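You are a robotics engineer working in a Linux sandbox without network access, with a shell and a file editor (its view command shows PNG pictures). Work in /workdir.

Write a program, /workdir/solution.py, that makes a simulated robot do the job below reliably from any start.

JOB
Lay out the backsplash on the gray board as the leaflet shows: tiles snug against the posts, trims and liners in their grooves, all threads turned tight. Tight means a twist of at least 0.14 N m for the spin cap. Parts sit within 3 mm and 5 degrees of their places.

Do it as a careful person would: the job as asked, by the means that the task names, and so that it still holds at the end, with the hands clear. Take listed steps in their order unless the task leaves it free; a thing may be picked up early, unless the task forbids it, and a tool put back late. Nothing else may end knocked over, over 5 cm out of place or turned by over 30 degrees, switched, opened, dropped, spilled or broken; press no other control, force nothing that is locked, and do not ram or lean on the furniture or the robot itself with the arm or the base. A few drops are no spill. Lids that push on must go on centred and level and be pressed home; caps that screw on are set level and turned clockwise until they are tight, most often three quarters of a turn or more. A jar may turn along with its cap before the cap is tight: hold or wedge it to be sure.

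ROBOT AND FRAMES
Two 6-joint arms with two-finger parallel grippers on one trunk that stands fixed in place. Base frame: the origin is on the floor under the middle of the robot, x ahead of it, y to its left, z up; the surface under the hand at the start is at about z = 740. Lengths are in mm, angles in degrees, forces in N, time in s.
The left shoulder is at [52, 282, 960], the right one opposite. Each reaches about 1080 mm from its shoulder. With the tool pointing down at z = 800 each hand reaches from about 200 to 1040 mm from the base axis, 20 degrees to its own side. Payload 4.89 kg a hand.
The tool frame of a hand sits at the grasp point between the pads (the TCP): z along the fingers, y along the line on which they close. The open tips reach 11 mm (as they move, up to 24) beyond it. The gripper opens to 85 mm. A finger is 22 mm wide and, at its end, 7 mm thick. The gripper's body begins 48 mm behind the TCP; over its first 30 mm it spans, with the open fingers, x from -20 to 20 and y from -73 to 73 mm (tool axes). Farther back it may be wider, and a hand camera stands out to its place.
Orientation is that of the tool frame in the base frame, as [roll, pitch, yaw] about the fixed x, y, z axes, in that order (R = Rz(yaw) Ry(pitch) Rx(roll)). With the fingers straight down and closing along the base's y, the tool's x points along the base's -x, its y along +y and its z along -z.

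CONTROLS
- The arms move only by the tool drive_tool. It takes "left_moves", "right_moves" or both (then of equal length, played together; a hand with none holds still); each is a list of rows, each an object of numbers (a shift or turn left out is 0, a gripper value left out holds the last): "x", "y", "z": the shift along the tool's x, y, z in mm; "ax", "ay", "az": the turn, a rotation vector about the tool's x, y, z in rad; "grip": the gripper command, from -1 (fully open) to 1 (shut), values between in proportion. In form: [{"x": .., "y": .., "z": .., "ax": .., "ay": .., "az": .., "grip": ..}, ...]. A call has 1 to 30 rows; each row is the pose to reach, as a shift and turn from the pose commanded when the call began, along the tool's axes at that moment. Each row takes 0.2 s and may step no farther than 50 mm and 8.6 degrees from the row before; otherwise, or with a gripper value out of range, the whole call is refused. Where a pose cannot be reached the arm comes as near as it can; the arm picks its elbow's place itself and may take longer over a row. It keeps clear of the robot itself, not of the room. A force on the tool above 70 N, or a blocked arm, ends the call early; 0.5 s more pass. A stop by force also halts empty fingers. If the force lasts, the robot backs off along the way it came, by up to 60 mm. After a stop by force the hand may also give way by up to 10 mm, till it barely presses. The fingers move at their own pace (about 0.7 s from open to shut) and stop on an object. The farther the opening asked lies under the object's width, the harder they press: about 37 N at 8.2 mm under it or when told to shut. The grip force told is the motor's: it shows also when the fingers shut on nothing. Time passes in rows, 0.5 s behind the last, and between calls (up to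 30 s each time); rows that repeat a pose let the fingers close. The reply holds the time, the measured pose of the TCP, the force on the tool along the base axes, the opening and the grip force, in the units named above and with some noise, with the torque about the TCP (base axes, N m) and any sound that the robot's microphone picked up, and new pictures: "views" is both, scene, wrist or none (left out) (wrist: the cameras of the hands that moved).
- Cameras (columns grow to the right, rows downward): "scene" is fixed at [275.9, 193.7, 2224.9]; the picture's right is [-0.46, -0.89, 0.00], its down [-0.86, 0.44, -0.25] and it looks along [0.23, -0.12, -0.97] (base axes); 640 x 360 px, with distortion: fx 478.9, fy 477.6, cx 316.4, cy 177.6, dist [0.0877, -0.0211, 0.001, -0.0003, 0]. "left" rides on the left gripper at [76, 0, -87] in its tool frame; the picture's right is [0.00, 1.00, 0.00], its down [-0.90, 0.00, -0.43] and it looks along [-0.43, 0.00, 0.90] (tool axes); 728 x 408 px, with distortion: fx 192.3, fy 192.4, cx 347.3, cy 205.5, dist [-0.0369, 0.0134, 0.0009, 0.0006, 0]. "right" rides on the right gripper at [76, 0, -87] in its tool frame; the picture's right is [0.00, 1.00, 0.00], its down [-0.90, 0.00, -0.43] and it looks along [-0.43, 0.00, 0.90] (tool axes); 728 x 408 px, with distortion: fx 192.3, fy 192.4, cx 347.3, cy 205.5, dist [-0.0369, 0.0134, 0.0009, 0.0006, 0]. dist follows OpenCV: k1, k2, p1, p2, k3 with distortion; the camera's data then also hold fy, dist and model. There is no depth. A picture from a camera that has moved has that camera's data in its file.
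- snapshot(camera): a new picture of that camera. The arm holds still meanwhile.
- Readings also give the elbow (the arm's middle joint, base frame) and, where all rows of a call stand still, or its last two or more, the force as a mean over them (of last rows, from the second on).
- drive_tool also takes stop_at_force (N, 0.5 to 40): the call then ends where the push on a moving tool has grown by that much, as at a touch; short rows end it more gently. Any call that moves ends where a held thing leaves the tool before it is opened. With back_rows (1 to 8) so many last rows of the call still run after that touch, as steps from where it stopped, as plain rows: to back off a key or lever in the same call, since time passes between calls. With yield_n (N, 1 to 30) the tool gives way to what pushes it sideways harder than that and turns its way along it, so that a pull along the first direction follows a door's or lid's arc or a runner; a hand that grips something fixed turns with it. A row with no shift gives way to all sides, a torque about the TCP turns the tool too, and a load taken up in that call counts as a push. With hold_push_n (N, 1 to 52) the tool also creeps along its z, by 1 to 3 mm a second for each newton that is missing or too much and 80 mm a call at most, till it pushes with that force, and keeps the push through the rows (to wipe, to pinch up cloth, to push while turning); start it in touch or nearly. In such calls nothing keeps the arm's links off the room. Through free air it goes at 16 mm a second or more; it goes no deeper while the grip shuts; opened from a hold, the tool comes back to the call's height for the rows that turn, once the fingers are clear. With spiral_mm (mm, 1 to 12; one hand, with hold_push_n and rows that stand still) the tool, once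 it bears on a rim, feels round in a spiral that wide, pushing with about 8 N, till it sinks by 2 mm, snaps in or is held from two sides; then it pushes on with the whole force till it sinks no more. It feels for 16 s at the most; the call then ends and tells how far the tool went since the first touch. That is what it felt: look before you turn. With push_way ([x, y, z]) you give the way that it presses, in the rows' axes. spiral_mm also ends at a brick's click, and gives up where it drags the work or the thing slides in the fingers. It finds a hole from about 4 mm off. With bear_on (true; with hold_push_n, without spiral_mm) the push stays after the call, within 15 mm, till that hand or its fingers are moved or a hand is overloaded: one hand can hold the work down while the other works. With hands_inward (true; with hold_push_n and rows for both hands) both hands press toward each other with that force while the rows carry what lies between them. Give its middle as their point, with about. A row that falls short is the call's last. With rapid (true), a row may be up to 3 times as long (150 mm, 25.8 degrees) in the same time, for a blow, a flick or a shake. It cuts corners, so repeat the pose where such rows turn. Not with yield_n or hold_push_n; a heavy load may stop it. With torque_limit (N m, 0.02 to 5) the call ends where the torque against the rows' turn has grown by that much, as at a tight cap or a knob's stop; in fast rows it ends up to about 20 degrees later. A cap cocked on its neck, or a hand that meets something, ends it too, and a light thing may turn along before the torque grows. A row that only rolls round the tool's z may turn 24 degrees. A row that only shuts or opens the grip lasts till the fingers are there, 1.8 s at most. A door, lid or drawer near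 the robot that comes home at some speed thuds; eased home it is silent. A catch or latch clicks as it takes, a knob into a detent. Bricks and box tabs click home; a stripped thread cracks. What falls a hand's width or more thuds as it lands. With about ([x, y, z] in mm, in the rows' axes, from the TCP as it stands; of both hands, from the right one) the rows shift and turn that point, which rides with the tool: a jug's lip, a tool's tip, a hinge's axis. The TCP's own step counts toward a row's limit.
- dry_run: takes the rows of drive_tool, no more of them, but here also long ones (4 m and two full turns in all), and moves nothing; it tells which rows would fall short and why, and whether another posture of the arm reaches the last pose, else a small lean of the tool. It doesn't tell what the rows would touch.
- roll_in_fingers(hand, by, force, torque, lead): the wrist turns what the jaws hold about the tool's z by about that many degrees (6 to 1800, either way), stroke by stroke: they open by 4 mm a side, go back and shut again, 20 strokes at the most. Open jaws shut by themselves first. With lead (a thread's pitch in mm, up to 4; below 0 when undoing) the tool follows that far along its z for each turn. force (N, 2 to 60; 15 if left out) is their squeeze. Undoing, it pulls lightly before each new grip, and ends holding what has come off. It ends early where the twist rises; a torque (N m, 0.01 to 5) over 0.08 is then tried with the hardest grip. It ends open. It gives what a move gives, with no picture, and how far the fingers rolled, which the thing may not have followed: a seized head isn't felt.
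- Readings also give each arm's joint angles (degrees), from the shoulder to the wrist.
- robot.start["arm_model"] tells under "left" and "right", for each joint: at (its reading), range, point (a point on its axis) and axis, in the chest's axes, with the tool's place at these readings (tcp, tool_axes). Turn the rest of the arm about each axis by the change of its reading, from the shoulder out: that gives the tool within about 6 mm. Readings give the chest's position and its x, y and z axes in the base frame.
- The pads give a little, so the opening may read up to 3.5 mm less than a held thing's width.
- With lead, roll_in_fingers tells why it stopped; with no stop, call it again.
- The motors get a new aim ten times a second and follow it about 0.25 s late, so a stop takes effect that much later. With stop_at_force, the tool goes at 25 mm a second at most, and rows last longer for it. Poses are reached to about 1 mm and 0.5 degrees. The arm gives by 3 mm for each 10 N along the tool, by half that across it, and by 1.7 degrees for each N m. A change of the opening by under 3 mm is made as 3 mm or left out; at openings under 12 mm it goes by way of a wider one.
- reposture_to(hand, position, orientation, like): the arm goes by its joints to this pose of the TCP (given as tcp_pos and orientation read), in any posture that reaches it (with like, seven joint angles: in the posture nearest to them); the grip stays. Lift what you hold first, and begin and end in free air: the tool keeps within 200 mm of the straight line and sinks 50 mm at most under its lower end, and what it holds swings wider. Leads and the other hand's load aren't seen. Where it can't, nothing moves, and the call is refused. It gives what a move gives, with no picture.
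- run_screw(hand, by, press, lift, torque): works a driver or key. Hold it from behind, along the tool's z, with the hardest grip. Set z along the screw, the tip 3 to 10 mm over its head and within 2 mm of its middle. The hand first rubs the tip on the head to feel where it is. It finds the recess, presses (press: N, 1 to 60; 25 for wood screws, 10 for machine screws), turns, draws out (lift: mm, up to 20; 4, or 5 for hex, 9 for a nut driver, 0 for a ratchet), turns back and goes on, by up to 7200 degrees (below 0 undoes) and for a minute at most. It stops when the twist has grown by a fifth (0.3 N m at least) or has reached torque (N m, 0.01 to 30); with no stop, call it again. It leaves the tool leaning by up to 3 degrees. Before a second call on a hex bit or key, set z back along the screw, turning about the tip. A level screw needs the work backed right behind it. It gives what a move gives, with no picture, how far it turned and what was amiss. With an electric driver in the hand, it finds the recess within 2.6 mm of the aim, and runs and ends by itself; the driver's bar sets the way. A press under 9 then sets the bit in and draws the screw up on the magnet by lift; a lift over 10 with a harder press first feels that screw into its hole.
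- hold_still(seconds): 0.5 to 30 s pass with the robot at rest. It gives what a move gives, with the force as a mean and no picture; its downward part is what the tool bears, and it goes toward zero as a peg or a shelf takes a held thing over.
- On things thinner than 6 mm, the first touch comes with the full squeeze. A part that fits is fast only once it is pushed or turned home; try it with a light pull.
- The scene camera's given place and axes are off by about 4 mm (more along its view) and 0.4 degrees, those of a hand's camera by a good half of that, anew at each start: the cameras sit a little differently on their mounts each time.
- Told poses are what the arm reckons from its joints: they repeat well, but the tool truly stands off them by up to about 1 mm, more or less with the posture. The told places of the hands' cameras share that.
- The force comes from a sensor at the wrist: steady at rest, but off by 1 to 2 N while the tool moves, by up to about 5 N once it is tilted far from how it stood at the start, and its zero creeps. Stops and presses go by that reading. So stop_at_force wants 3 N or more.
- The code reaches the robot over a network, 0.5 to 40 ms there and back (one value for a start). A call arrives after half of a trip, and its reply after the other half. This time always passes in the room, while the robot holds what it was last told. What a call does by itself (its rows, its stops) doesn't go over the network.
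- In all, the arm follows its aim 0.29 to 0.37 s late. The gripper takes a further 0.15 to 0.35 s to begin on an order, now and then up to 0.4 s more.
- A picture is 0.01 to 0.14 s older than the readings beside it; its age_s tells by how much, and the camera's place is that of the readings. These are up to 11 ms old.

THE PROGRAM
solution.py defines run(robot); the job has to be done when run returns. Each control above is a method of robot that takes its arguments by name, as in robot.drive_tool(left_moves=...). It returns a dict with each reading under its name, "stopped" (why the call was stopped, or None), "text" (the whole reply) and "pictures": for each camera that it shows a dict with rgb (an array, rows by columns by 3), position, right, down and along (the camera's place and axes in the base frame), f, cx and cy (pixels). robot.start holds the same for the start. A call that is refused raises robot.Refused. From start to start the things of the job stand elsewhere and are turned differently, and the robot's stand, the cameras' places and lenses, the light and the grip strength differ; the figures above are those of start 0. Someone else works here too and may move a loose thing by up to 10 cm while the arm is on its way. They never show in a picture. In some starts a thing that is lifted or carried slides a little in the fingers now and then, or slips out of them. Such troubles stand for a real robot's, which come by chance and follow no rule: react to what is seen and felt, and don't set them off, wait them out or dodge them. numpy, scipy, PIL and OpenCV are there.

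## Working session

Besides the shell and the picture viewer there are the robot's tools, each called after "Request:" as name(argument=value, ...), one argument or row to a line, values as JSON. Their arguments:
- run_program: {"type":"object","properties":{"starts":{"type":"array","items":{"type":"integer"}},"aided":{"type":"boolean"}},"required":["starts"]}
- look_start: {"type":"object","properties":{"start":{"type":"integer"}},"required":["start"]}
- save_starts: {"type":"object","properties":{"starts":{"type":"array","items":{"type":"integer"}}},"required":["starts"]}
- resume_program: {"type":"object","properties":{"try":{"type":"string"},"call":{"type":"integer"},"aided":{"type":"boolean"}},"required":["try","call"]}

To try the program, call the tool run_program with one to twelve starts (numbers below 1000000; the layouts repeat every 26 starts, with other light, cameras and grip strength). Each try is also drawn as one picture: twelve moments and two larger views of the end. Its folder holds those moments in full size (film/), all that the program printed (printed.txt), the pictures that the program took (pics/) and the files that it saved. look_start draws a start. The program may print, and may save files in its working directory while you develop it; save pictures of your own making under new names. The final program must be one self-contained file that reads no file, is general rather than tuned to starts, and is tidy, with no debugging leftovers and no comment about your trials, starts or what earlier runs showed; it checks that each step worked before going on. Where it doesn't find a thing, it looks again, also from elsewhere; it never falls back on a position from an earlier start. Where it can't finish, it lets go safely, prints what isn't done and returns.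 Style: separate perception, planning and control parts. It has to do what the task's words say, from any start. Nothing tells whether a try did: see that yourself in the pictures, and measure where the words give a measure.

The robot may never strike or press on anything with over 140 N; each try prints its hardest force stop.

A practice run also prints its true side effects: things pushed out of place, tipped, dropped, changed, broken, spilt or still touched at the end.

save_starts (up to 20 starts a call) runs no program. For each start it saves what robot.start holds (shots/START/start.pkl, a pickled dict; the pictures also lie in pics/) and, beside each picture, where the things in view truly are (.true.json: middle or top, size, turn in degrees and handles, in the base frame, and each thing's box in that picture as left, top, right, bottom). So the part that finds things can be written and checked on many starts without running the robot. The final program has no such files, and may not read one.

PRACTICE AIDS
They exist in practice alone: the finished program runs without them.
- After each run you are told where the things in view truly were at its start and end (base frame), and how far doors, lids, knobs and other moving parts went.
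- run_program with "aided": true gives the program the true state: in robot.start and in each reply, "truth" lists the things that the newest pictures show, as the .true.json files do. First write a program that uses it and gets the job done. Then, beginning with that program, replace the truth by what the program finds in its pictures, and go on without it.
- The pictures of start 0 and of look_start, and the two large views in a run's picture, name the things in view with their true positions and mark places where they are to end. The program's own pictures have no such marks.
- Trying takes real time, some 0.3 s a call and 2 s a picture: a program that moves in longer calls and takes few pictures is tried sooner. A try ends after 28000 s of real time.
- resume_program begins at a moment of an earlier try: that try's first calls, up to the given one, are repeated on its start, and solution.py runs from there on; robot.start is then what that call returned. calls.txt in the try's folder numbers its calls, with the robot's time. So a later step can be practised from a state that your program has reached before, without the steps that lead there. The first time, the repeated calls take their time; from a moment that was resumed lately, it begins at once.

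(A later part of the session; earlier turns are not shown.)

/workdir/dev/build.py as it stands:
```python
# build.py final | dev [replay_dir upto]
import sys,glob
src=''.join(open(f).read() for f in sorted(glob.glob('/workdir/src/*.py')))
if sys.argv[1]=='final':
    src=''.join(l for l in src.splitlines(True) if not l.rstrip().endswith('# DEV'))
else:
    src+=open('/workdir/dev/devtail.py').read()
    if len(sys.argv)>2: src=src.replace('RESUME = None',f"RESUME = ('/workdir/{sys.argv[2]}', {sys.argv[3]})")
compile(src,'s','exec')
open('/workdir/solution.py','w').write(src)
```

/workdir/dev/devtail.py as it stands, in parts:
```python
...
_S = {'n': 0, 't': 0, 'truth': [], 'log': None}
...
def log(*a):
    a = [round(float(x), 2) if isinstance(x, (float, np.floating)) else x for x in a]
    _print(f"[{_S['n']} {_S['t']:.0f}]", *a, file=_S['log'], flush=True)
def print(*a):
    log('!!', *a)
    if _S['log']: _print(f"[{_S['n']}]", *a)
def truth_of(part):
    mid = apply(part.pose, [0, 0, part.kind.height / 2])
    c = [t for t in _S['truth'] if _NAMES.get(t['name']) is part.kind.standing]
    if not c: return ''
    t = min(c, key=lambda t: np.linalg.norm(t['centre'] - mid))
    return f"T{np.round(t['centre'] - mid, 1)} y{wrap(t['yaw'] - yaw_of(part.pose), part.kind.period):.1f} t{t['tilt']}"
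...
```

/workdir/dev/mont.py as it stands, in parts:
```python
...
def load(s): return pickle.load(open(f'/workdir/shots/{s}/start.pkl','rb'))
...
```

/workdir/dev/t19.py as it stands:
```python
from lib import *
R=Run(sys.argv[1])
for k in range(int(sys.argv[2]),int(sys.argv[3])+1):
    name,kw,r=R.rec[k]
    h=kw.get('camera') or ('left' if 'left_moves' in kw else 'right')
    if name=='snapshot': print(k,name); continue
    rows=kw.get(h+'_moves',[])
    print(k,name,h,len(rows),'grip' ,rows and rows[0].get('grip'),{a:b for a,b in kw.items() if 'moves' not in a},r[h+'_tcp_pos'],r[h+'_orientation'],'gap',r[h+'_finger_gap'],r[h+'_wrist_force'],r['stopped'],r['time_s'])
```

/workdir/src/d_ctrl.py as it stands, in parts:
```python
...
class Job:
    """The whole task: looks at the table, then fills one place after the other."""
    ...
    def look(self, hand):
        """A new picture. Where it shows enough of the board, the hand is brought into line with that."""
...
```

```bash
cd /workdir; md5sum solution.py; ls runs/029_start79 runs/029_start79/film; ls runs/029_start79/pics | head -70 | tr '\n' ' '; grep -n snapshot runs/029_start79/calls.txt | head -40 | tr '\n' ';'
```

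```text
4bfa0e6d1ca9518d308b941e35969cf8  solution.py
runs/029_start79:
calls.txt
film
film.png
pics
printed.txt
solution.py

runs/029_start79/film:
00_0s.png
01_36s.png
02_62s.png
03_125s.png
04_176s.png
05_253s.png
06_318s.png
07_465s.png
08_677s.png
09_903s.png
10_1018s.png
11_1172s.png
000_left.json 000_left.png 000_right.json 000_right.png 000_scene.json 000_scene.png 002_left.json 002_left.png 004_left.json 004_left.png 007_left.json 007_left.png 009_right.json 009_right.png 011_right.json 011_right.png 014_right.json 014_right.png 024_left.json 024_left.png 027_left.json 027_left.png 029_left.json 029_left.png 032_left.json 032_left.png 044_right.json 044_right.png 047_right.json 047_right.png 049_right.json 049_right.png 052_right.json 052_right.png 054_right.json 054_right.png 058_left.json 058_left.png 062_left.json 062_left.png 083_left.json 083_left.png 087_left.json 087_left.png 092_left.json 092_left.png 105_left.json 105_left.png 107_left.json 107_left.png 111_left.json 111_left.png 136_right.json 136_right.png 139_right.json 139_right.png 146_right.json 146_right.png 162_right.json 162_right.png 166_left.json 166_left.png 169_left.json 169_left.png 193_right.json 193_right.png 214_left.json 214_left.png 216_left.json 216_left.png 2:2 1.9 s snapshot;4:4 3.8 s snapshot;6:6 5.5 s snapshot;8:8 7.0 s snapshot;10:10 9.0 s snapshot;12:12 10.7 s snapshot;20:20 28.1 s snapshot;22:22 30.9 s snapshot;24:24 33.6 s snapshot;26:26 36.3 s snapshot;35:35 58.8 s snapshot;37:37 61.6 s snapshot;39:39 64.3 s snapshot;41:41 67.0 s snapshot;43:43 71.0 s snapshot;46:46 102.3 s snapshot;49:49 105.4 s snapshot;67:67 128.9 s snapshot;70:70 132.2 s snapshot;75:75 138.2 s snapshot;86:86 150.9 s snapshot;88:88 153.7 s snapshot;91:91 156.8 s snapshot;113:113 194.0 s snapshot;116:116 197.2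 s snapshot;122:122 204.3 s snapshot;137:137 222.8 s snapshot;140:140 230.7 s snapshot;143:143 233.9 s snapshot;164:164 273.7 s snapshot;183:183 301.7 s snapshot;185:185 304.5 s snapshot;187:187 307.2 s snapshot;189:189 310.5 s snapshot;191:191 312.4 s snapshot;193:193 314.2 s snapshot;196:196 320.6 s snapshot;198:198 322.5 s snapshot;200:200 324.2 s snapshot;202:202 330.4 s snapshot;
```

View /workdir/runs/029_start79/film.png

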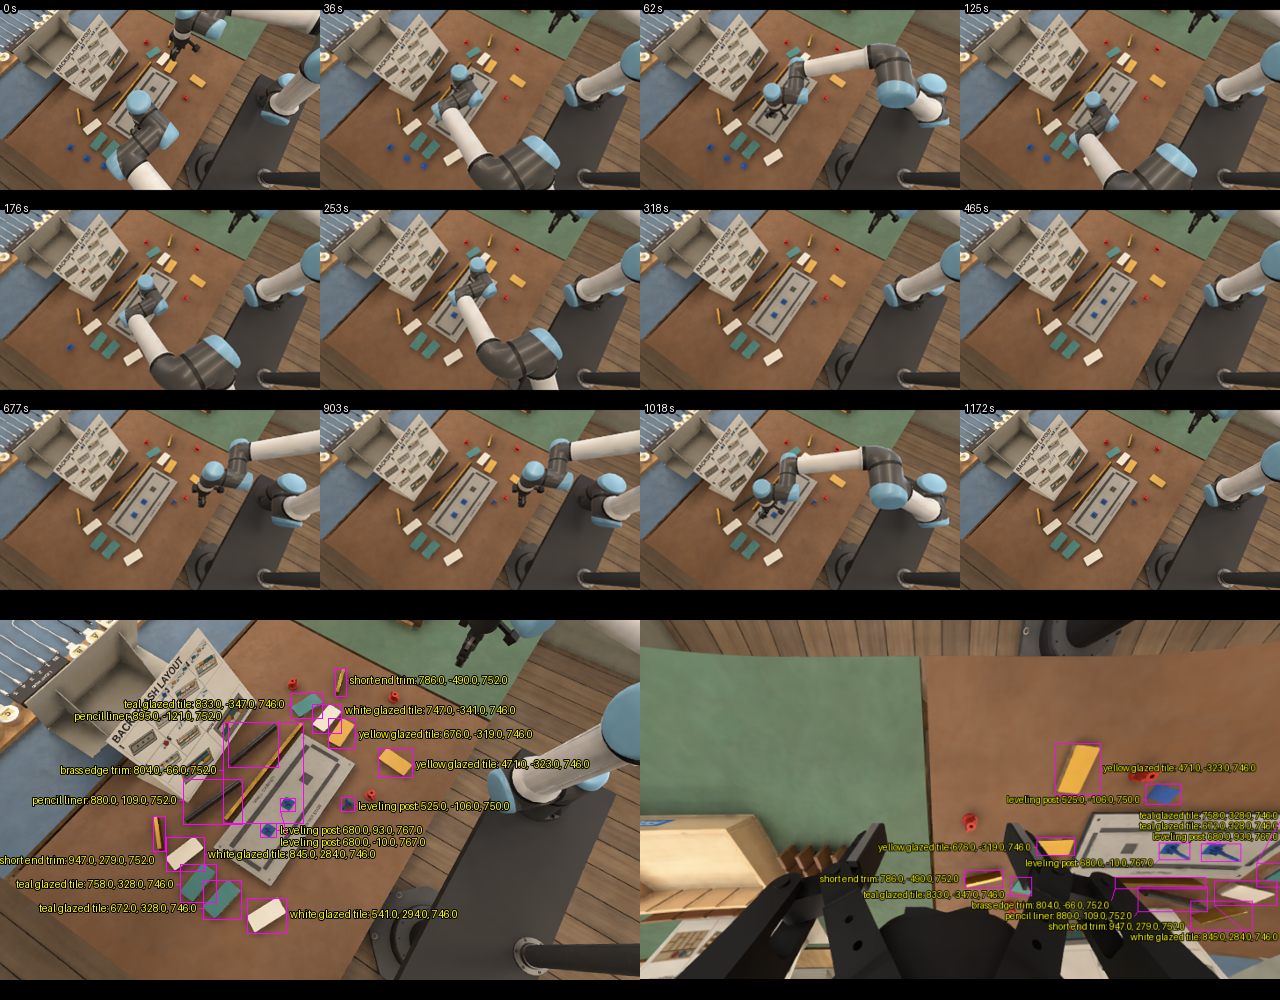

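```bash
cd /workdir && sed -n 136,186p runs/029_start79/calls.txt | tr '\n' ';'; python3 - <<'E'
import cv2,numpy as np,json
d='runs/029_start79/pics/'
ims=[]
for n in ['166_left','169_left','193_right','214_left']:
    im=cv2.imread(d+n+'.png')[::-1,::-1].copy(); cv2.putText(im,n,(5,20),0,0.7,(0,255,0),2); ims.append(im)
    print(n,json.load(open(d+n+'.json'))['position'])
cv2.imwrite('/tmp/a.png',np.vstack([np.hstack(ims[:2]),np.hstack(ims[2:])]))
E
```

```text
136 222.8 s drive_tool;137 222.8 s snapshot;138 227.4 s drive_tool;139 230.6 s drive_tool;140 230.7 s snapshot;141 232.8 s drive_tool;142 233.8 s drive_tool;143 233.9 s snapshot;144 235.1 s drive_tool;145 237.3 s drive_tool;146 238.8 s drive_tool;147 239.8 s drive_tool;148 243.7 s drive_tool;149 248.3 s drive_tool;150 249.2 s drive_tool;151 250.4 s drive_tool;152 251.5 s drive_tool;153 253.1 s drive_tool;154 254.2 s drive_tool;155 256.1 s drive_tool;156 257.2 s drive_tool;157 258.2 s drive_tool;158 259.2 s drive_tool;159 260.3 s drive_tool;160 263.0 s drive_tool;161 267.6 s drive_tool;162 269.5 s drive_tool;163 273.7 s drive_tool;164 273.7 s snapshot;165 274.9 s drive_tool;166 277.0 s drive_tool;167 279.3 s drive_tool;168 280.3 s drive_tool;169 281.8 s drive_tool;170 282.8 s drive_tool;171 283.9 s drive_tool;172 284.9 s drive_tool;173 286.0 s drive_tool;174 287.6 s drive_tool;175 289.5 s drive_tool;176 290.6 s drive_tool;177 291.6 s drive_tool;178 292.6 s drive_tool;179 293.7 s drive_tool;180 294.8 s drive_tool;181 299.0 s drive_tool;182 301.7 s drive_tool;183 301.7 s snapshot;184 304.4 s drive_tool;185 304.5 s snapshot;186 307.2 s drive_tool;166_left [799.8, 416.7, 942.1]
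169_left [799.6, 416.4, 910.6]
193_right [446.3, -118.8, 957.6]
214_left [414.6, 552.3, 982.1]
```

View /tmp/a.png

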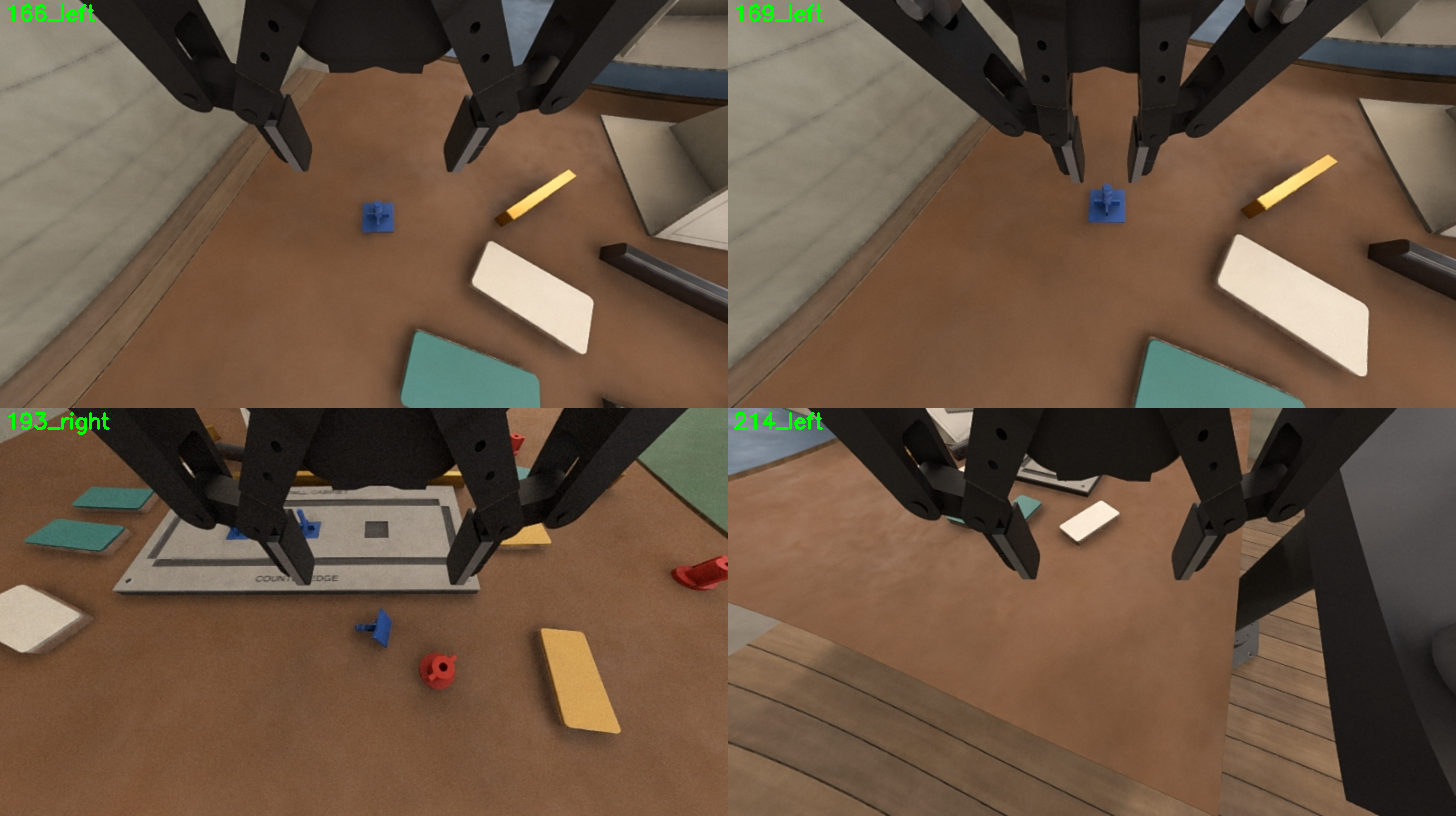

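```bash
cd /workdir && cat > dev/hook.py <<'E'
_lower=Job.lower
def _l(job,hand,goal,level=0.0,force=4.0):
    if _S['n']>140: job.look(hand); log('before lower',truth_of(hand.load))
    h=_lower(job,hand,goal,level,force)
    if _S['n']>140: job.look(hand); log('after lower',truth_of(hand.load))
    return h
Job.lower=_l
_adv=Job.advance
def _a(job,slot):
    if _S['n']>150: raise RuntimeError('end')
    return _adv(job,slot)
Job.advance=_a
E
python3 dev/build.py dev
```

```text
(no output)
```

Request:
run_program(
  starts=[79],
  aided=true,
)

```text
start 79: the program ran to its end; ended at 293 s after 173 calls; force stops 0; side effects: none; picture: runs/030_start79/film.png
truly, at the start (base frame, mm): leveling post middle [648.0, 418.0, 758.0], turned -78.0 degrees; leveling post middle [873.0, 442.0, 758.0], turned 108.0 degrees; leveling post middle [756.0, 437.0, 758.0], turned 92.0 degrees; teal glazed tile middle [672.0, 328.0, 746.0], turned -97.0 degrees; white glazed tile middle [747.0, -341.0, 746.0], turned -93.0 degrees; white glazed tile middle [541.0, 294.0, 746.0], turned 65.0 degrees; yellow glazed tile middle [676.0, -319.0, 746.0], turned -88.0 degrees; white glazed tile middle [845.0, 284.0, 746.0], turned -105.0 degrees; yellow glazed tile middle [471.0, -323.0, 746.0], turned -6.0 degrees; teal glazed tile middle [758.0, 328.0, 746.0], turned -90.0 degrees; teal glazed tile middle [833.0, -347.0, 746.0], turned -110.0 degrees; brass edge trim middle [804.0, -66.0, 752.0], turned -91.0 degrees; pencil liner middle [880.0, 109.0, 752.0], turned -106.0 degrees; short end trim middle [947.0, 279.0, 752.0], turned 139.0 degrees; pencil liner middle [895.0, -121.0, 752.0], turned 78.0 degrees; short end trim middle [786.0, -490.0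, 752.0], turned -72.0 degrees
truly, at the end (base frame, mm): leveling post middle [680.0, 93.0, 767.0], turned -90.0 degrees; leveling post middle [644.0, -113.0, 771.0], turned 90.0 degrees; leveling post middle [680.0, -10.0, 767.0], turned 90.0 degrees; teal glazed tile middle [672.0, 328.0, 746.0], turned -97.0 degrees; white glazed tile middle [747.0, -341.0, 746.0], turned -93.0 degrees; white glazed tile middle [541.0, 294.0, 746.0], turned 65.0 degrees; yellow glazed tile middle [676.0, -319.0, 746.0], turned -88.0 degrees; white glazed tile middle [845.0, 284.0, 746.0], turned -105.0 degrees; yellow glazed tile middle [471.0, -323.0, 746.0], turned -6.0 degrees; teal glazed tile middle [758.0, 328.0, 746.0], turned -90.0 degrees; teal glazed tile middle [833.0, -347.0, 746.0], turned -110.0 degrees; brass edge trim middle [804.0, -66.0, 752.0], turned -91.0 degrees; pencil liner middle [880.0, 109.0, 752.0], turned -106.0 degrees; short end trim middle [947.0, 279.0, 752.0], turned 139.0 degrees; pencil liner middle [895.0, -121.0, 752.0], turned 78.0 degrees; short end trim middle [786.0, -490.0, 752.0], turned -72.0 degrees
[93] middle post: the post slipped out of the fingers
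[170] Giving up: end
[173] Not done: right post, front tile 1 (teal), front tile 2 (white), front tile 3 (white), front tile 4 (yellow), back tile 1 (white), back tile 2 (yellow), back tile 3 (teal), back tile 4 (teal), left spin cap, middle spin cap, right spin cap, left short trim, right short trim, long trim, left liner, right liner
```

```bash
cd /workdir && d=$(ls -d runs/* | tail -1); grep -v align $d/log.txt | tail -22 | cut -c1-200; python3 dev/t19.py $d 143 170 | cut -c1-200
```

```text
[111 198] take post left [689.26 158.89 752.  ] 137 gap 30 height 17.0 lean 0 T[0.7 0.1 0.5] y0.5 t0
[114 203] gripped 7.6 [-0.08  0.08 -0.4   0.4  -0.3   0.22] [-0.3 -0.7  0.8]
[121 214] lowered [ 0.15  0.06 -0.47 -0.   -0.2  -0.31] [-0.2 -0.2  0.7] [ 0.03 -0.03  0.02]
[124 217] == middle post
[130 230] confirm 0.97 [ 0.24 -0.03 -1.04]
[130 230] take post right [643.15 -10.27 752.  ] 180 gap 30 height 17.0 lean 0 T[0.9 0.3 0.5] y0.1 t0
[133 235] gripped 7.6 [ 0.15  0.26  0.28  0.   -0.2  -0.22] [-0.5 -0.1  0.3]
[135 236] fit_held 0.92 23
[135 236] held [ 0.05  0.13 -0.04 -0.    0.03  0.92] T[1.  0.5 0.6] y-0.6 t0
[142 245] lowered [ 0.18 -0.37 -0.03 -0.    0.17 -0.19] [0.2 0.  0.3] [ 0.   -0.06  0.01]
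[143 245] after lower T[1.4 0.5 0.7] y-0.2 t0
[147 249] inspect 0.88 [-0.1  -0.23  0.07  0.05  0.09 -0.07] T[ 1.2  0.4 -0.3] y0.1 t0
[147 249] == right post
[153 260] confirm 0.98 [-0.2  1.   0.2]
[153 260] take post left [872.37 441.52 740.  ] 108 gap 30 height 17.0 lean 0 T[ 0.6  0.5 -0.5] y-0.4 t0
[156 265] gripped 7.6 [-0.16  0.31  0.29 -0.1  -0.3  -0.08] [-0.2 -0.8 -0.1]
[162 277] before lower T[ 0.4  0.2 -0.2] y-0.2 t0
[166 282] lowered [-0.35 -0.21 -0.47  0.    0.1  -0.14] [ 0.1 -0.8  0.7] [0.11 0.01 0.03]
[167 282] after lower T[0.3 0.4 0.3] y-0.2 t0
[170 286] == right post
[170 286] !! Giving up: end
[173 293] !! Not done: right post, front tile 1 (teal), front tile 2 (white), front tile 3 (white), front tile 4 (yellow), back tile 1 (white), back tile 2 (yellow), back tile 3 (teal), back tile 4 (t
143 snapshot
144 drive_tool right 1 grip 0.5764705882352941 {} [679.9, -10.0, 791.3] [-180.0, -0.2, 179.2] gap 18.0 [-0.1, 0.1, -0.1] None 245.9
145 drive_tool right 2 grip None {} [680.0, -9.7, 824.0] [-180.0, -0.2, 179.2] gap 18.0 [-0.1, 0.4, -0.5] None 247.1
146 drive_tool right 2 grip -1.0 {} [680.0, -9.6, 824.0] [-180.0, -0.2, 179.2] gap 85.2 [-0.3, 0.2, -0.3] None 248.8
147 snapshot
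148 drive_tool right 18 grip -1.0 {} [447.9, -597.7, 1001.0] [-180.0, -0.2, 179.7] gap 85.2 [-0.2, 0.6, -0.3] None 253.5
149 drive_tool left 12 grip -1.0 {} [871.9, 439.9, 854.6] [-180.0, 0.2, -162.2] gap 85.2 [0.0, -1.1, 0.4] None 256.8
150 snapshot
151 drive_tool left 1 grip 0.2941176470588235 {} [872.1, 440.3, 854.7] [179.9, 0.1, -162.2] gap 30.4 [-0.6, -1.2, 0.4] None 258.9
152 drive_tool left 2 grip None {} [873.6, 442.4, 824.0] [179.9, 0.2, -161.7] gap 30.4 [-0.5, -0.7, 0.0] None 260.0
153 snapshot
154 drive_tool left 2 grip None {} [872.1, 441.1, 818.9] [-179.9, -0.3, -161.7] gap 30.4 [-0.4, -0.6, 0.4] None 261.3
155 drive_tool left 8 grip None {'stop_at_force': 5} [872.9, 440.5, 780.9] [-179.9, -0.3, -161.7] gap 30.4 [-0.1, -0.7, 0.4] None 263.5
156 drive_tool left 1 grip 1.0 {} [872.5, 441.1, 781.9] [-179.9, -0.3, -161.7] gap 7.6 [-0.2, -0.8, -0.1] None 265.0
157 drive_tool left 2 grip None {} [872.7, 441.0, 796.2] [-179.9, -0.3, -161.7] gap 7.6 [-0.4, -0.8, -0.2] None 266.0
158 drive_tool left 3 grip None {} [872.5, 441.2, 844.4] [-179.9, -0.3, -161.7] gap 7.6 [-0.3, -0.7, -0.3] None 270.2
159 drive_tool left 20 grip None {} [653.5, -86.8, 845.7] [-179.7, -0.3, -179.2] gap 7.6 [-0.4, -0.4, -0.4] None 274.8
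160 drive_tool left 2 grip None {} [641.9, -112.9, 845.9] [-179.9, 0.1, 179.6] gap 7.6 [0.0, -0.2, 0.4] None 275.9
161 drive_tool left 3 grip None {} [643.4, -113.2, 808.6] [-180.0, -0.1, -179.8] gap 7.6 [0.1, -0.7, 0.0] None 277.1
162 snapshot
163 drive_tool left 3 grip None {'stop_at_force': 4} [643.7, -113.2, 797.0] [-180.0, -0.1, -179.8] gap 7.6 [0.0, -1.1, -0.1] None 278.5
164 drive_tool left 2 grip None {} [642.7, -113.9, 796.0] [-180.0, -0.1, -179.8] gap 7.6 [0.2, -0.9, 0.0] None 279.5
165 drive_tool left 2 grip None {} [643.6, -113.3, 797.1] [-180.0, -0.1, -179.8] gap 7.6 [-0.1, -0.8, 0.0] None 280.6
166 drive_tool left 5 grip None {'stop_at_force': 4} [643.7, -113.4, 794.1] [-180.0, -0.1, -179.8] gap 7.6 [0.1, -0.8, 0.7] stopped in row 5 (left hand): the force on the tool changed by as much as wa
167 snapshot
168 drive_tool left 1 grip 0.5764705882352941 {} [643.7, -113.4, 794.1] [-180.0, -0.1, -179.8] gap 18.0 [-0.2, -0.6, 0.1] None 283.7
169 drive_tool left 2 grip None {} [643.2, -112.5, 827.3] [-180.0, -0.1, -179.8] gap 18.0 [0.3, -1.1, -0.2] None 284.7
170 drive_tool left 2 grip None {} [643.1, -112.5, 827.0] [-180.0, -0.1, -179.8] gap 18.0 [0.0, -1.2, -0.3] None 285.8
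```

```bash
cd /workdir && ls && ls dev runs | head -100 && wc -l src/*.py && md5sum old/final_a.py solution.py
```

```text
dev
old
pics
runs
shots
solution.py
src
start0
tmp
dev:
base.py
build.py
cal1.py
cal2.py
cam.py
col.py
devtail.py
e1.py
e2.py
e3.py
e4.py
e5.py
e6.py
e7.py
e8.py
e9.py
ed.py
hook.py
hook_topple.py
lib.py
lint.py
mont.py
reach.py
rp.py
show.py
stress.py
t1.py
t10.py
t11.py
t12.py
t13.py
t14.py
t15.py
t16.py
t17.py
t18.py
t19.py
t2.py
t20.py
t21.py
t22.py
t23.py
t24.py
t25.py
t26.py
t27.py
t28.py
t29.py
t3.py
t30.py
t31.py
t32.py
t33.py
t34.py
t35.py
t36.py
t4.py
t5.py
t6.py
t7.py
t8.py
t9.py

runs:
003_start0
004_start0
005_start0
006_start0
008_start11
008_start13
008_start14
008_start17
008_start19
008_start2
008_start24
008_start26
008_start30
008_start31
008_start34
008_start35
009_start0
010_start0
011_start0
012_start0
013_start0
014_start0
015_start1
016_start0
016_start2
016_start3
016_start4
016_start5
016_start6
017_start0
017_start1
017_start10
017_start11
017_start2
017_start3
  270 src/a_geom.py
  596 src/b_see.py
  368 src/c_plan.py
  657 src/d_ctrl.py
 1891 total
4bfa0e6d1ca9518d308b941e35969cf8  old/final_a.py
6ace5a6e93d3a735b685e036552616c7  solution.py
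```

```bash
cd /workdir && mv dev/hook.py dev/hook_79.py && python3 dev/build.py final && md5sum solution.py && cat src/a_geom.py
```

```text
4bfa0e6d1ca9518d308b941e35969cf8  solution.py
"""Lays out the backsplash: posts, two rows of tiles, spin caps, trims and liners.

The file has four parts: geometry, perception, planning and control; run() is at the end.
Lengths are in mm, angles in degrees. A pose is a 4 x 4 matrix in the robot's base frame.
"""
import collections
import contextlib
import functools
import itertools

import cv2
import numpy as np
from scipy import ndimage, optimize
from scipy.spatial.transform import Rotation

# ======================================================================================
# Geometry: poses, the parts, the board and the gripper
# ======================================================================================

TABLE_Z = 740.0
BOARD_THICKNESS = 12.0
RECESS_DEPTH = 3.0
TILE_THICKNESS = 12.0
BOARD_Z = TABLE_Z + BOARD_THICKNESS
TILE_PITCH = 103.0
UP = np.array([0.0, 0.0, 1.0])


def pose(position=(0, 0, 0), yaw=0.0, rotation=None):
    result = np.eye(4)
    result[:3, :3] = turn('z', yaw) if rotation is None else rotation
    result[:3, 3] = position
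    return result


def turn(axes, angles):
    return Rotation.from_euler(axes, angles, degrees=True).as_matrix()


def inverse(frame):
    return pose(-frame[:3, :3].T @ frame[:3, 3], rotation=frame[:3, :3].T)


def apply(frame, points):
    return np.asarray(points, float) @ frame[:3, :3].T + frame[:3, 3]


def shifted(frame, shift):
    """The frame moved along the base axes."""
    return pose(frame[:3, 3] + shift, rotation=frame[:3, :3])


def nudged(frame, step):
    """The frame shifted along and turned about its own axes."""
    return frame @ pose(step[:3], rotation=Rotation.from_rotvec(step[3:], degrees=True).as_matrix())


def step_between(first, second):
    """The step for which nudged(first, step) is the second frame."""
    relative = inverse(first) @ second
    return np.r_[relative[:3, 3], Rotation.from_matrix(relative[:3, :3]).as_rotvec(degrees=True)]


def yaw_of(frame):
    return np.degrees(np.arctan2(frame[1, 0], frame[0, 0]))


def tilt_of(frame):
    return np.degrees(np.arccos(np.clip(frame[2, 2], -1, 1)))


def wrap(angle, period=360.0):
    return (angle + period / 2) % period - period / 2


def unit(vectors):
    return vectors / np.maximum(np.linalg.norm(vectors, axis=-1, keepdims=True), 1e-9)


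def rectangle(length, width, radius=0.0):
    """The corners of a rectangle, counter-clockwise, rounded if a radius is given."""
    corners = []
    for index, (x, y) in enumerate(((1, 1), (-1, 1), (-1, -1), (1, -1))):
        for angle in np.radians(90 * index + np.linspace(0, 90, 4 if radius else 1)):
            corners.append((x * (length / 2 - radius) + radius * np.cos(angle),
                            y * (width / 2 - radius) + radius * np.sin(angle)))
    return np.array(corners)


def circle(diameter, sides=32):
    angles = np.linspace(0, 2 * np.pi, sides, endpoint=False)
    return diameter / 2 * np.c_[np.cos(angles), np.sin(angles)]


class Prism:
    """A convex outline drawn out along one axis; it is given in the next two axes in turn."""

    def __init__(self, outline, low, high, along='z'):
        order = {'x': [2, 0, 1], 'y': [1, 2, 0], 'z': [0, 1, 2]}[along]
        outline = np.array(outline, float)
        outline = outline[cv2.convexHull(np.float32(outline), returnPoints=False)[:, 0]]
        count = len(outline)
        side = unit(np.roll(outline, -1, 0) - outline)
        normals = np.vstack([np.c_[side[:, 1], -side[:, 0], np.zeros(count)], -UP, UP])[:, order]
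        self.corners = np.vstack([np.c_[outline, np.full(count, z)] for z in (low, high)])[:, order]
        self.normals = normals
        self.offsets = (normals @ self.corners.T).max(1)
        self.edges = []
        for i in range(count):
            j = (i + 1) % count
            self.edges += [(i, j, i, count), (count + i, count + j, i, count + 1), (j, count + j, i, j)]

    def entry(self, origin, rays):
        """The multiple of each ray at which it enters the prism; infinite where it misses."""
        rate = rays @ self.normals.T
        reach = (self.offsets - self.normals @ origin) / np.where(abs(rate) < 1e-9, 1e-9, rate)
        first = np.where(rate < -1e-9, reach, 0).max(-1)
        last = np.where(rate < -1e-9, np.inf, reach).min(-1)
        return np.where(first < last, first, np.inf)


def box(x, y, z):
    """A prism between the given bounds."""
    return Prism(rectangle(x[1] - x[0], y[1] - y[0]) + [np.mean(x), np.mean(y)], *z)


class Solid:
    """A union of prisms, with points spread along their edges."""

    def __init__(self, prisms, spacing=2.0):
        self.prisms, self.spacing = prisms, spacing
        self.corners = np.vstack([prism.corners for prism in prisms])
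        rows = []
        for prism in prisms:
            for start, end, first, second in prism.edges:
                start, span = prism.corners[start], prism.corners[end] - prism.corners[start]
                count = max(1, round(np.linalg.norm(span) / spacing))
                rows += [(start + span * (k + 0.5) / count, unit(span), prism.normals[first],
                          prism.normals[second]) for k in range(count)]
        self.points, self.tangents, self.first, self.second = np.array(rows).transpose(1, 0, 2)
        self.core = np.array([(1 - share) * prism.corners.mean(0) + share * corner for prism in prisms
                              for corner in prism.corners[::1 + len(prism.corners) // 12]
                              for share in (0.25, 0.5, 0.7)])

    def entry(self, frame, origin, rays):
        origin, rays = apply(inverse(frame), origin), rays @ frame[:3, :3]
        return np.min([prism.entry(origin, rays) for prism in self.prisms], axis=0)

    def distance(self, frame, points):
        """A lower bound of each point's distance from the solid; below zero inside it."""
        points = apply(inverse(frame), points)
        return np.min([(points @ prism.normals.T - prism.offsets).max(-1) for prism in self.prisms], axis=0)


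class Kind:
    """What is known about one sort of part. Its frame lies in the middle of its underside."""

    def __init__(self, name, colour, prisms, grip_width, pinch_heights, period, skin=None):
        self.name, self.colour = name, colour
        self.grip_width = grip_width          # the fingers close along the part's y ...
        self.pinch_heights = pinch_heights    # ... with their tips this high over its underside
        self.period = period                  # it looks the same after this turn about z
        corners = np.vstack([prism.corners for prism in prisms])
        self.length, self.width, self.height = np.ptp(corners, axis=0)
        self.small = self.length < 50
        spacing = np.clip(self.length / 50, 1.5, 4.0)
        self.solid = Solid(prisms, spacing)
        self.skin = Solid(skin, spacing) if skin else self.solid    # what shows the colour
        self.standing, self.stances = self, [self]    # the part as it belongs, and as it may come to rest

    @property
    def toppled(self):
        return self is not self.standing


def tile_kind(colour, glaze):
    outline = rectangle(100, 50, radius=5)
    return Kind(f'{colour} tile', colour, [Prism(outline, 0, TILE_THICKNESS)], 50, (2, 6), 180,
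                skin=[Prism(outline, TILE_THICKNESS - glaze, TILE_THICKNESS)])


def bar_kind(name, colour, length, section):
    """A bar that stands. Toppled, with its top toward y, it is a kind of its own."""
    def stance(outline, pinch_heights):
        width, height = np.ptp(outline, axis=0)
        top = [Prism(rectangle(length, width), height - 0.5, height)] if colour == 'brass' else None
        return Kind(name, colour, [Prism(outline, -length / 2, length / 2, along='x')], width, pinch_heights, 180, top)

    standing = stance(section, (4, 14, 17))
    toppled = stance([(z - standing.height / 2, standing.width / 2 - y) for y, z in section], (2, 5))
    toppled.standing, toppled.stances = standing, standing.stances
    standing.stances.append(toppled)
    return standing


def as_standing(kind, frame):
    """The pose of a toppled bar, given in the frame that it has when it stands."""
    return frame @ pose((0, -kind.width / 2, kind.height / 2), rotation=turn('x', -90))


POST = Kind('post', 'blue', [box((-17, 17), (-17, 17), (0, 3)), Prism(circle(8, 16), 3, 37),
                             box((-12, 12), (-1.3, 1.3), (3, 14)),
                             box((-1.3, 1.3), (-12, 12), (3, 14))], 8, (17, 26), 90)
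CAP = Kind('spin cap', 'red', [Prism(circle(38), 0, 4), Prism(circle(22), 4, 26.5),
                               box((-18, 18), (-2, 2), (4, 24.5))], 21, (8, 14), 180)
TILES = {'teal': tile_kind('teal', 2.0), 'white': tile_kind('white', 0.5),
         'yellow': tile_kind('yellow', 1.5)}
LONG_TRIM = bar_kind('long trim', 'brass', 409, rectangle(12, 24) + [0, 12])
SHORT_TRIM = bar_kind('short trim', 'brass', 103, rectangle(12, 24) + [0, 12])
LINER = bar_kind('liner', 'black', 203,
                 [(-8, 0), (8, 0), (8, 19), (6.5, 22.5), (3, 24), (-3, 24), (-6.5, 22.5), (-8, 19)])
BARS = (LONG_TRIM, SHORT_TRIM, LINER)
CAP_FLATS = 22.5    # the cap's eight-sided body has flats this far round from its wings

# The board's frame lies in the middle of its top; x runs from the counter edge to the wall cabinet.
BOARD_SIZE = (210.0, 470.0)
BOARD = Solid([Prism(rectangle(*BOARD_SIZE), -BOARD_THICKNESS, 0)], 6.0)
POCKETS_Y = (TILE_PITCH, 0.0, -TILE_PITCH)
TILE_PLACES = [(x, y) for x in (-26.5, 26.5) for y in (154.5, 51.5, -51.5, -154.5)]
RECESSES = [(0, y, 35, 35) for y in POCKETS_Y] + [    # middle x, y and size in x, y
    (-59.5, 0, 13, 410), (61.5, 0, 17, 410), (0, 212.5, 104, 13), (0, -212.5, 104, 13)]

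# The leaflet's frame lies on the table under the middle of its lower edge; it leans toward x.
LEAFLET = Solid([Prism([(0, 0), (4, 0), (264, 143), (0, 175)], -210, 210, along='y')], 8.0)
SHEET = Solid([box((0, 1), (-210, 210), (0, 297))], 6.0)
SHEET_ON_LEAFLET = pose((0, 0, 4), rotation=turn('y', 28.8))

CAMERA = Solid([box((20, 98), (-24, 24), (-125, -82))], 8.0)    # in the tool frame


def tip_reach(gap):
    """How far the finger tips reach beyond the TCP at this opening."""
    return np.sqrt(57 ** 2 - (gap / 2 - 5.5) ** 2) - 32.2


def levelled(frame):
    """The pose put exactly onto the table, a recess, the board or the tiles, if it is close to that."""
    for level in (TABLE_Z, BOARD_Z, BOARD_Z - RECESS_DEPTH, BOARD_Z + TILE_THICKNESS):
        if abs(frame[2, 3] - level) < 1.7 and tilt_of(frame) < 2.5:
            return pose((*frame[:2, 3], level), yaw_of(frame))
    return frame


def resting_pose(kind, frame, things):
    """How a part would come to rest on the things if it were let down over this level pose."""
    x, y = np.meshgrid(*(np.linspace(1 - size / 2, size / 2 - 1, int(size / 6) + 2)
                         for size in (kind.length, kind.width)))
    points = apply(frame, np.c_[x.ravel(), y.ravel(), np.zeros(x.size)])
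    points[:, 2] = TABLE_Z
    sky = frame[:3, 3] + 1e5 * UP
    shares = np.min([solid.entry(place, sky, points - sky) for solid, place in things] + [np.ones(x.size)], axis=0)
    ground = sky[2] + shares * (TABLE_Z - sky[2])
    height, *slopes = optimize.linprog([1, 0, 0], -np.c_[np.ones(x.size), x.ravel(), y.ravel()], -ground,
                                       bounds=[(None, None), (-0.7, 0.7), (-0.7, 0.7)]).x
    pitch, roll = np.degrees(np.arctan(slopes))
    return nudged(pose((*frame[:2, 3], height), yaw_of(frame)), np.r_[0, 0, 0, roll, -pitch, 0])


@functools.lru_cache(maxsize=None)
def gripper(gap):
    """The hand in its tool frame, without the camera."""
    tip, inner, outer = tip_reach(gap), gap / 2, 45 + gap / 3
    prisms = [box((-20, 20), (-40, 40), (-78, -48)), Prism(circle(84, 12), -300, -70)]
    for side in (1, -1):
        for half_width, outline in (
                (11, [(inner, tip), (inner, tip - 38), (inner + 8, tip - 38), (inner + 7, tip)]),
                (14, [(inner + 6, tip - 10), (inner + 6, tip - 38), (inner + 19, tip - 48), (inner + 13, tip - 10)]),
                (20, [(inner + 4, tip - 38), (4, -75), (outer, -85), (outer, -55), (inner + 20, tip - 38)])):
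            prisms.append(Prism(np.array(outline) * [side, 1], -half_width, half_width, along='x'))
    return Solid(prisms, 5.0)
```

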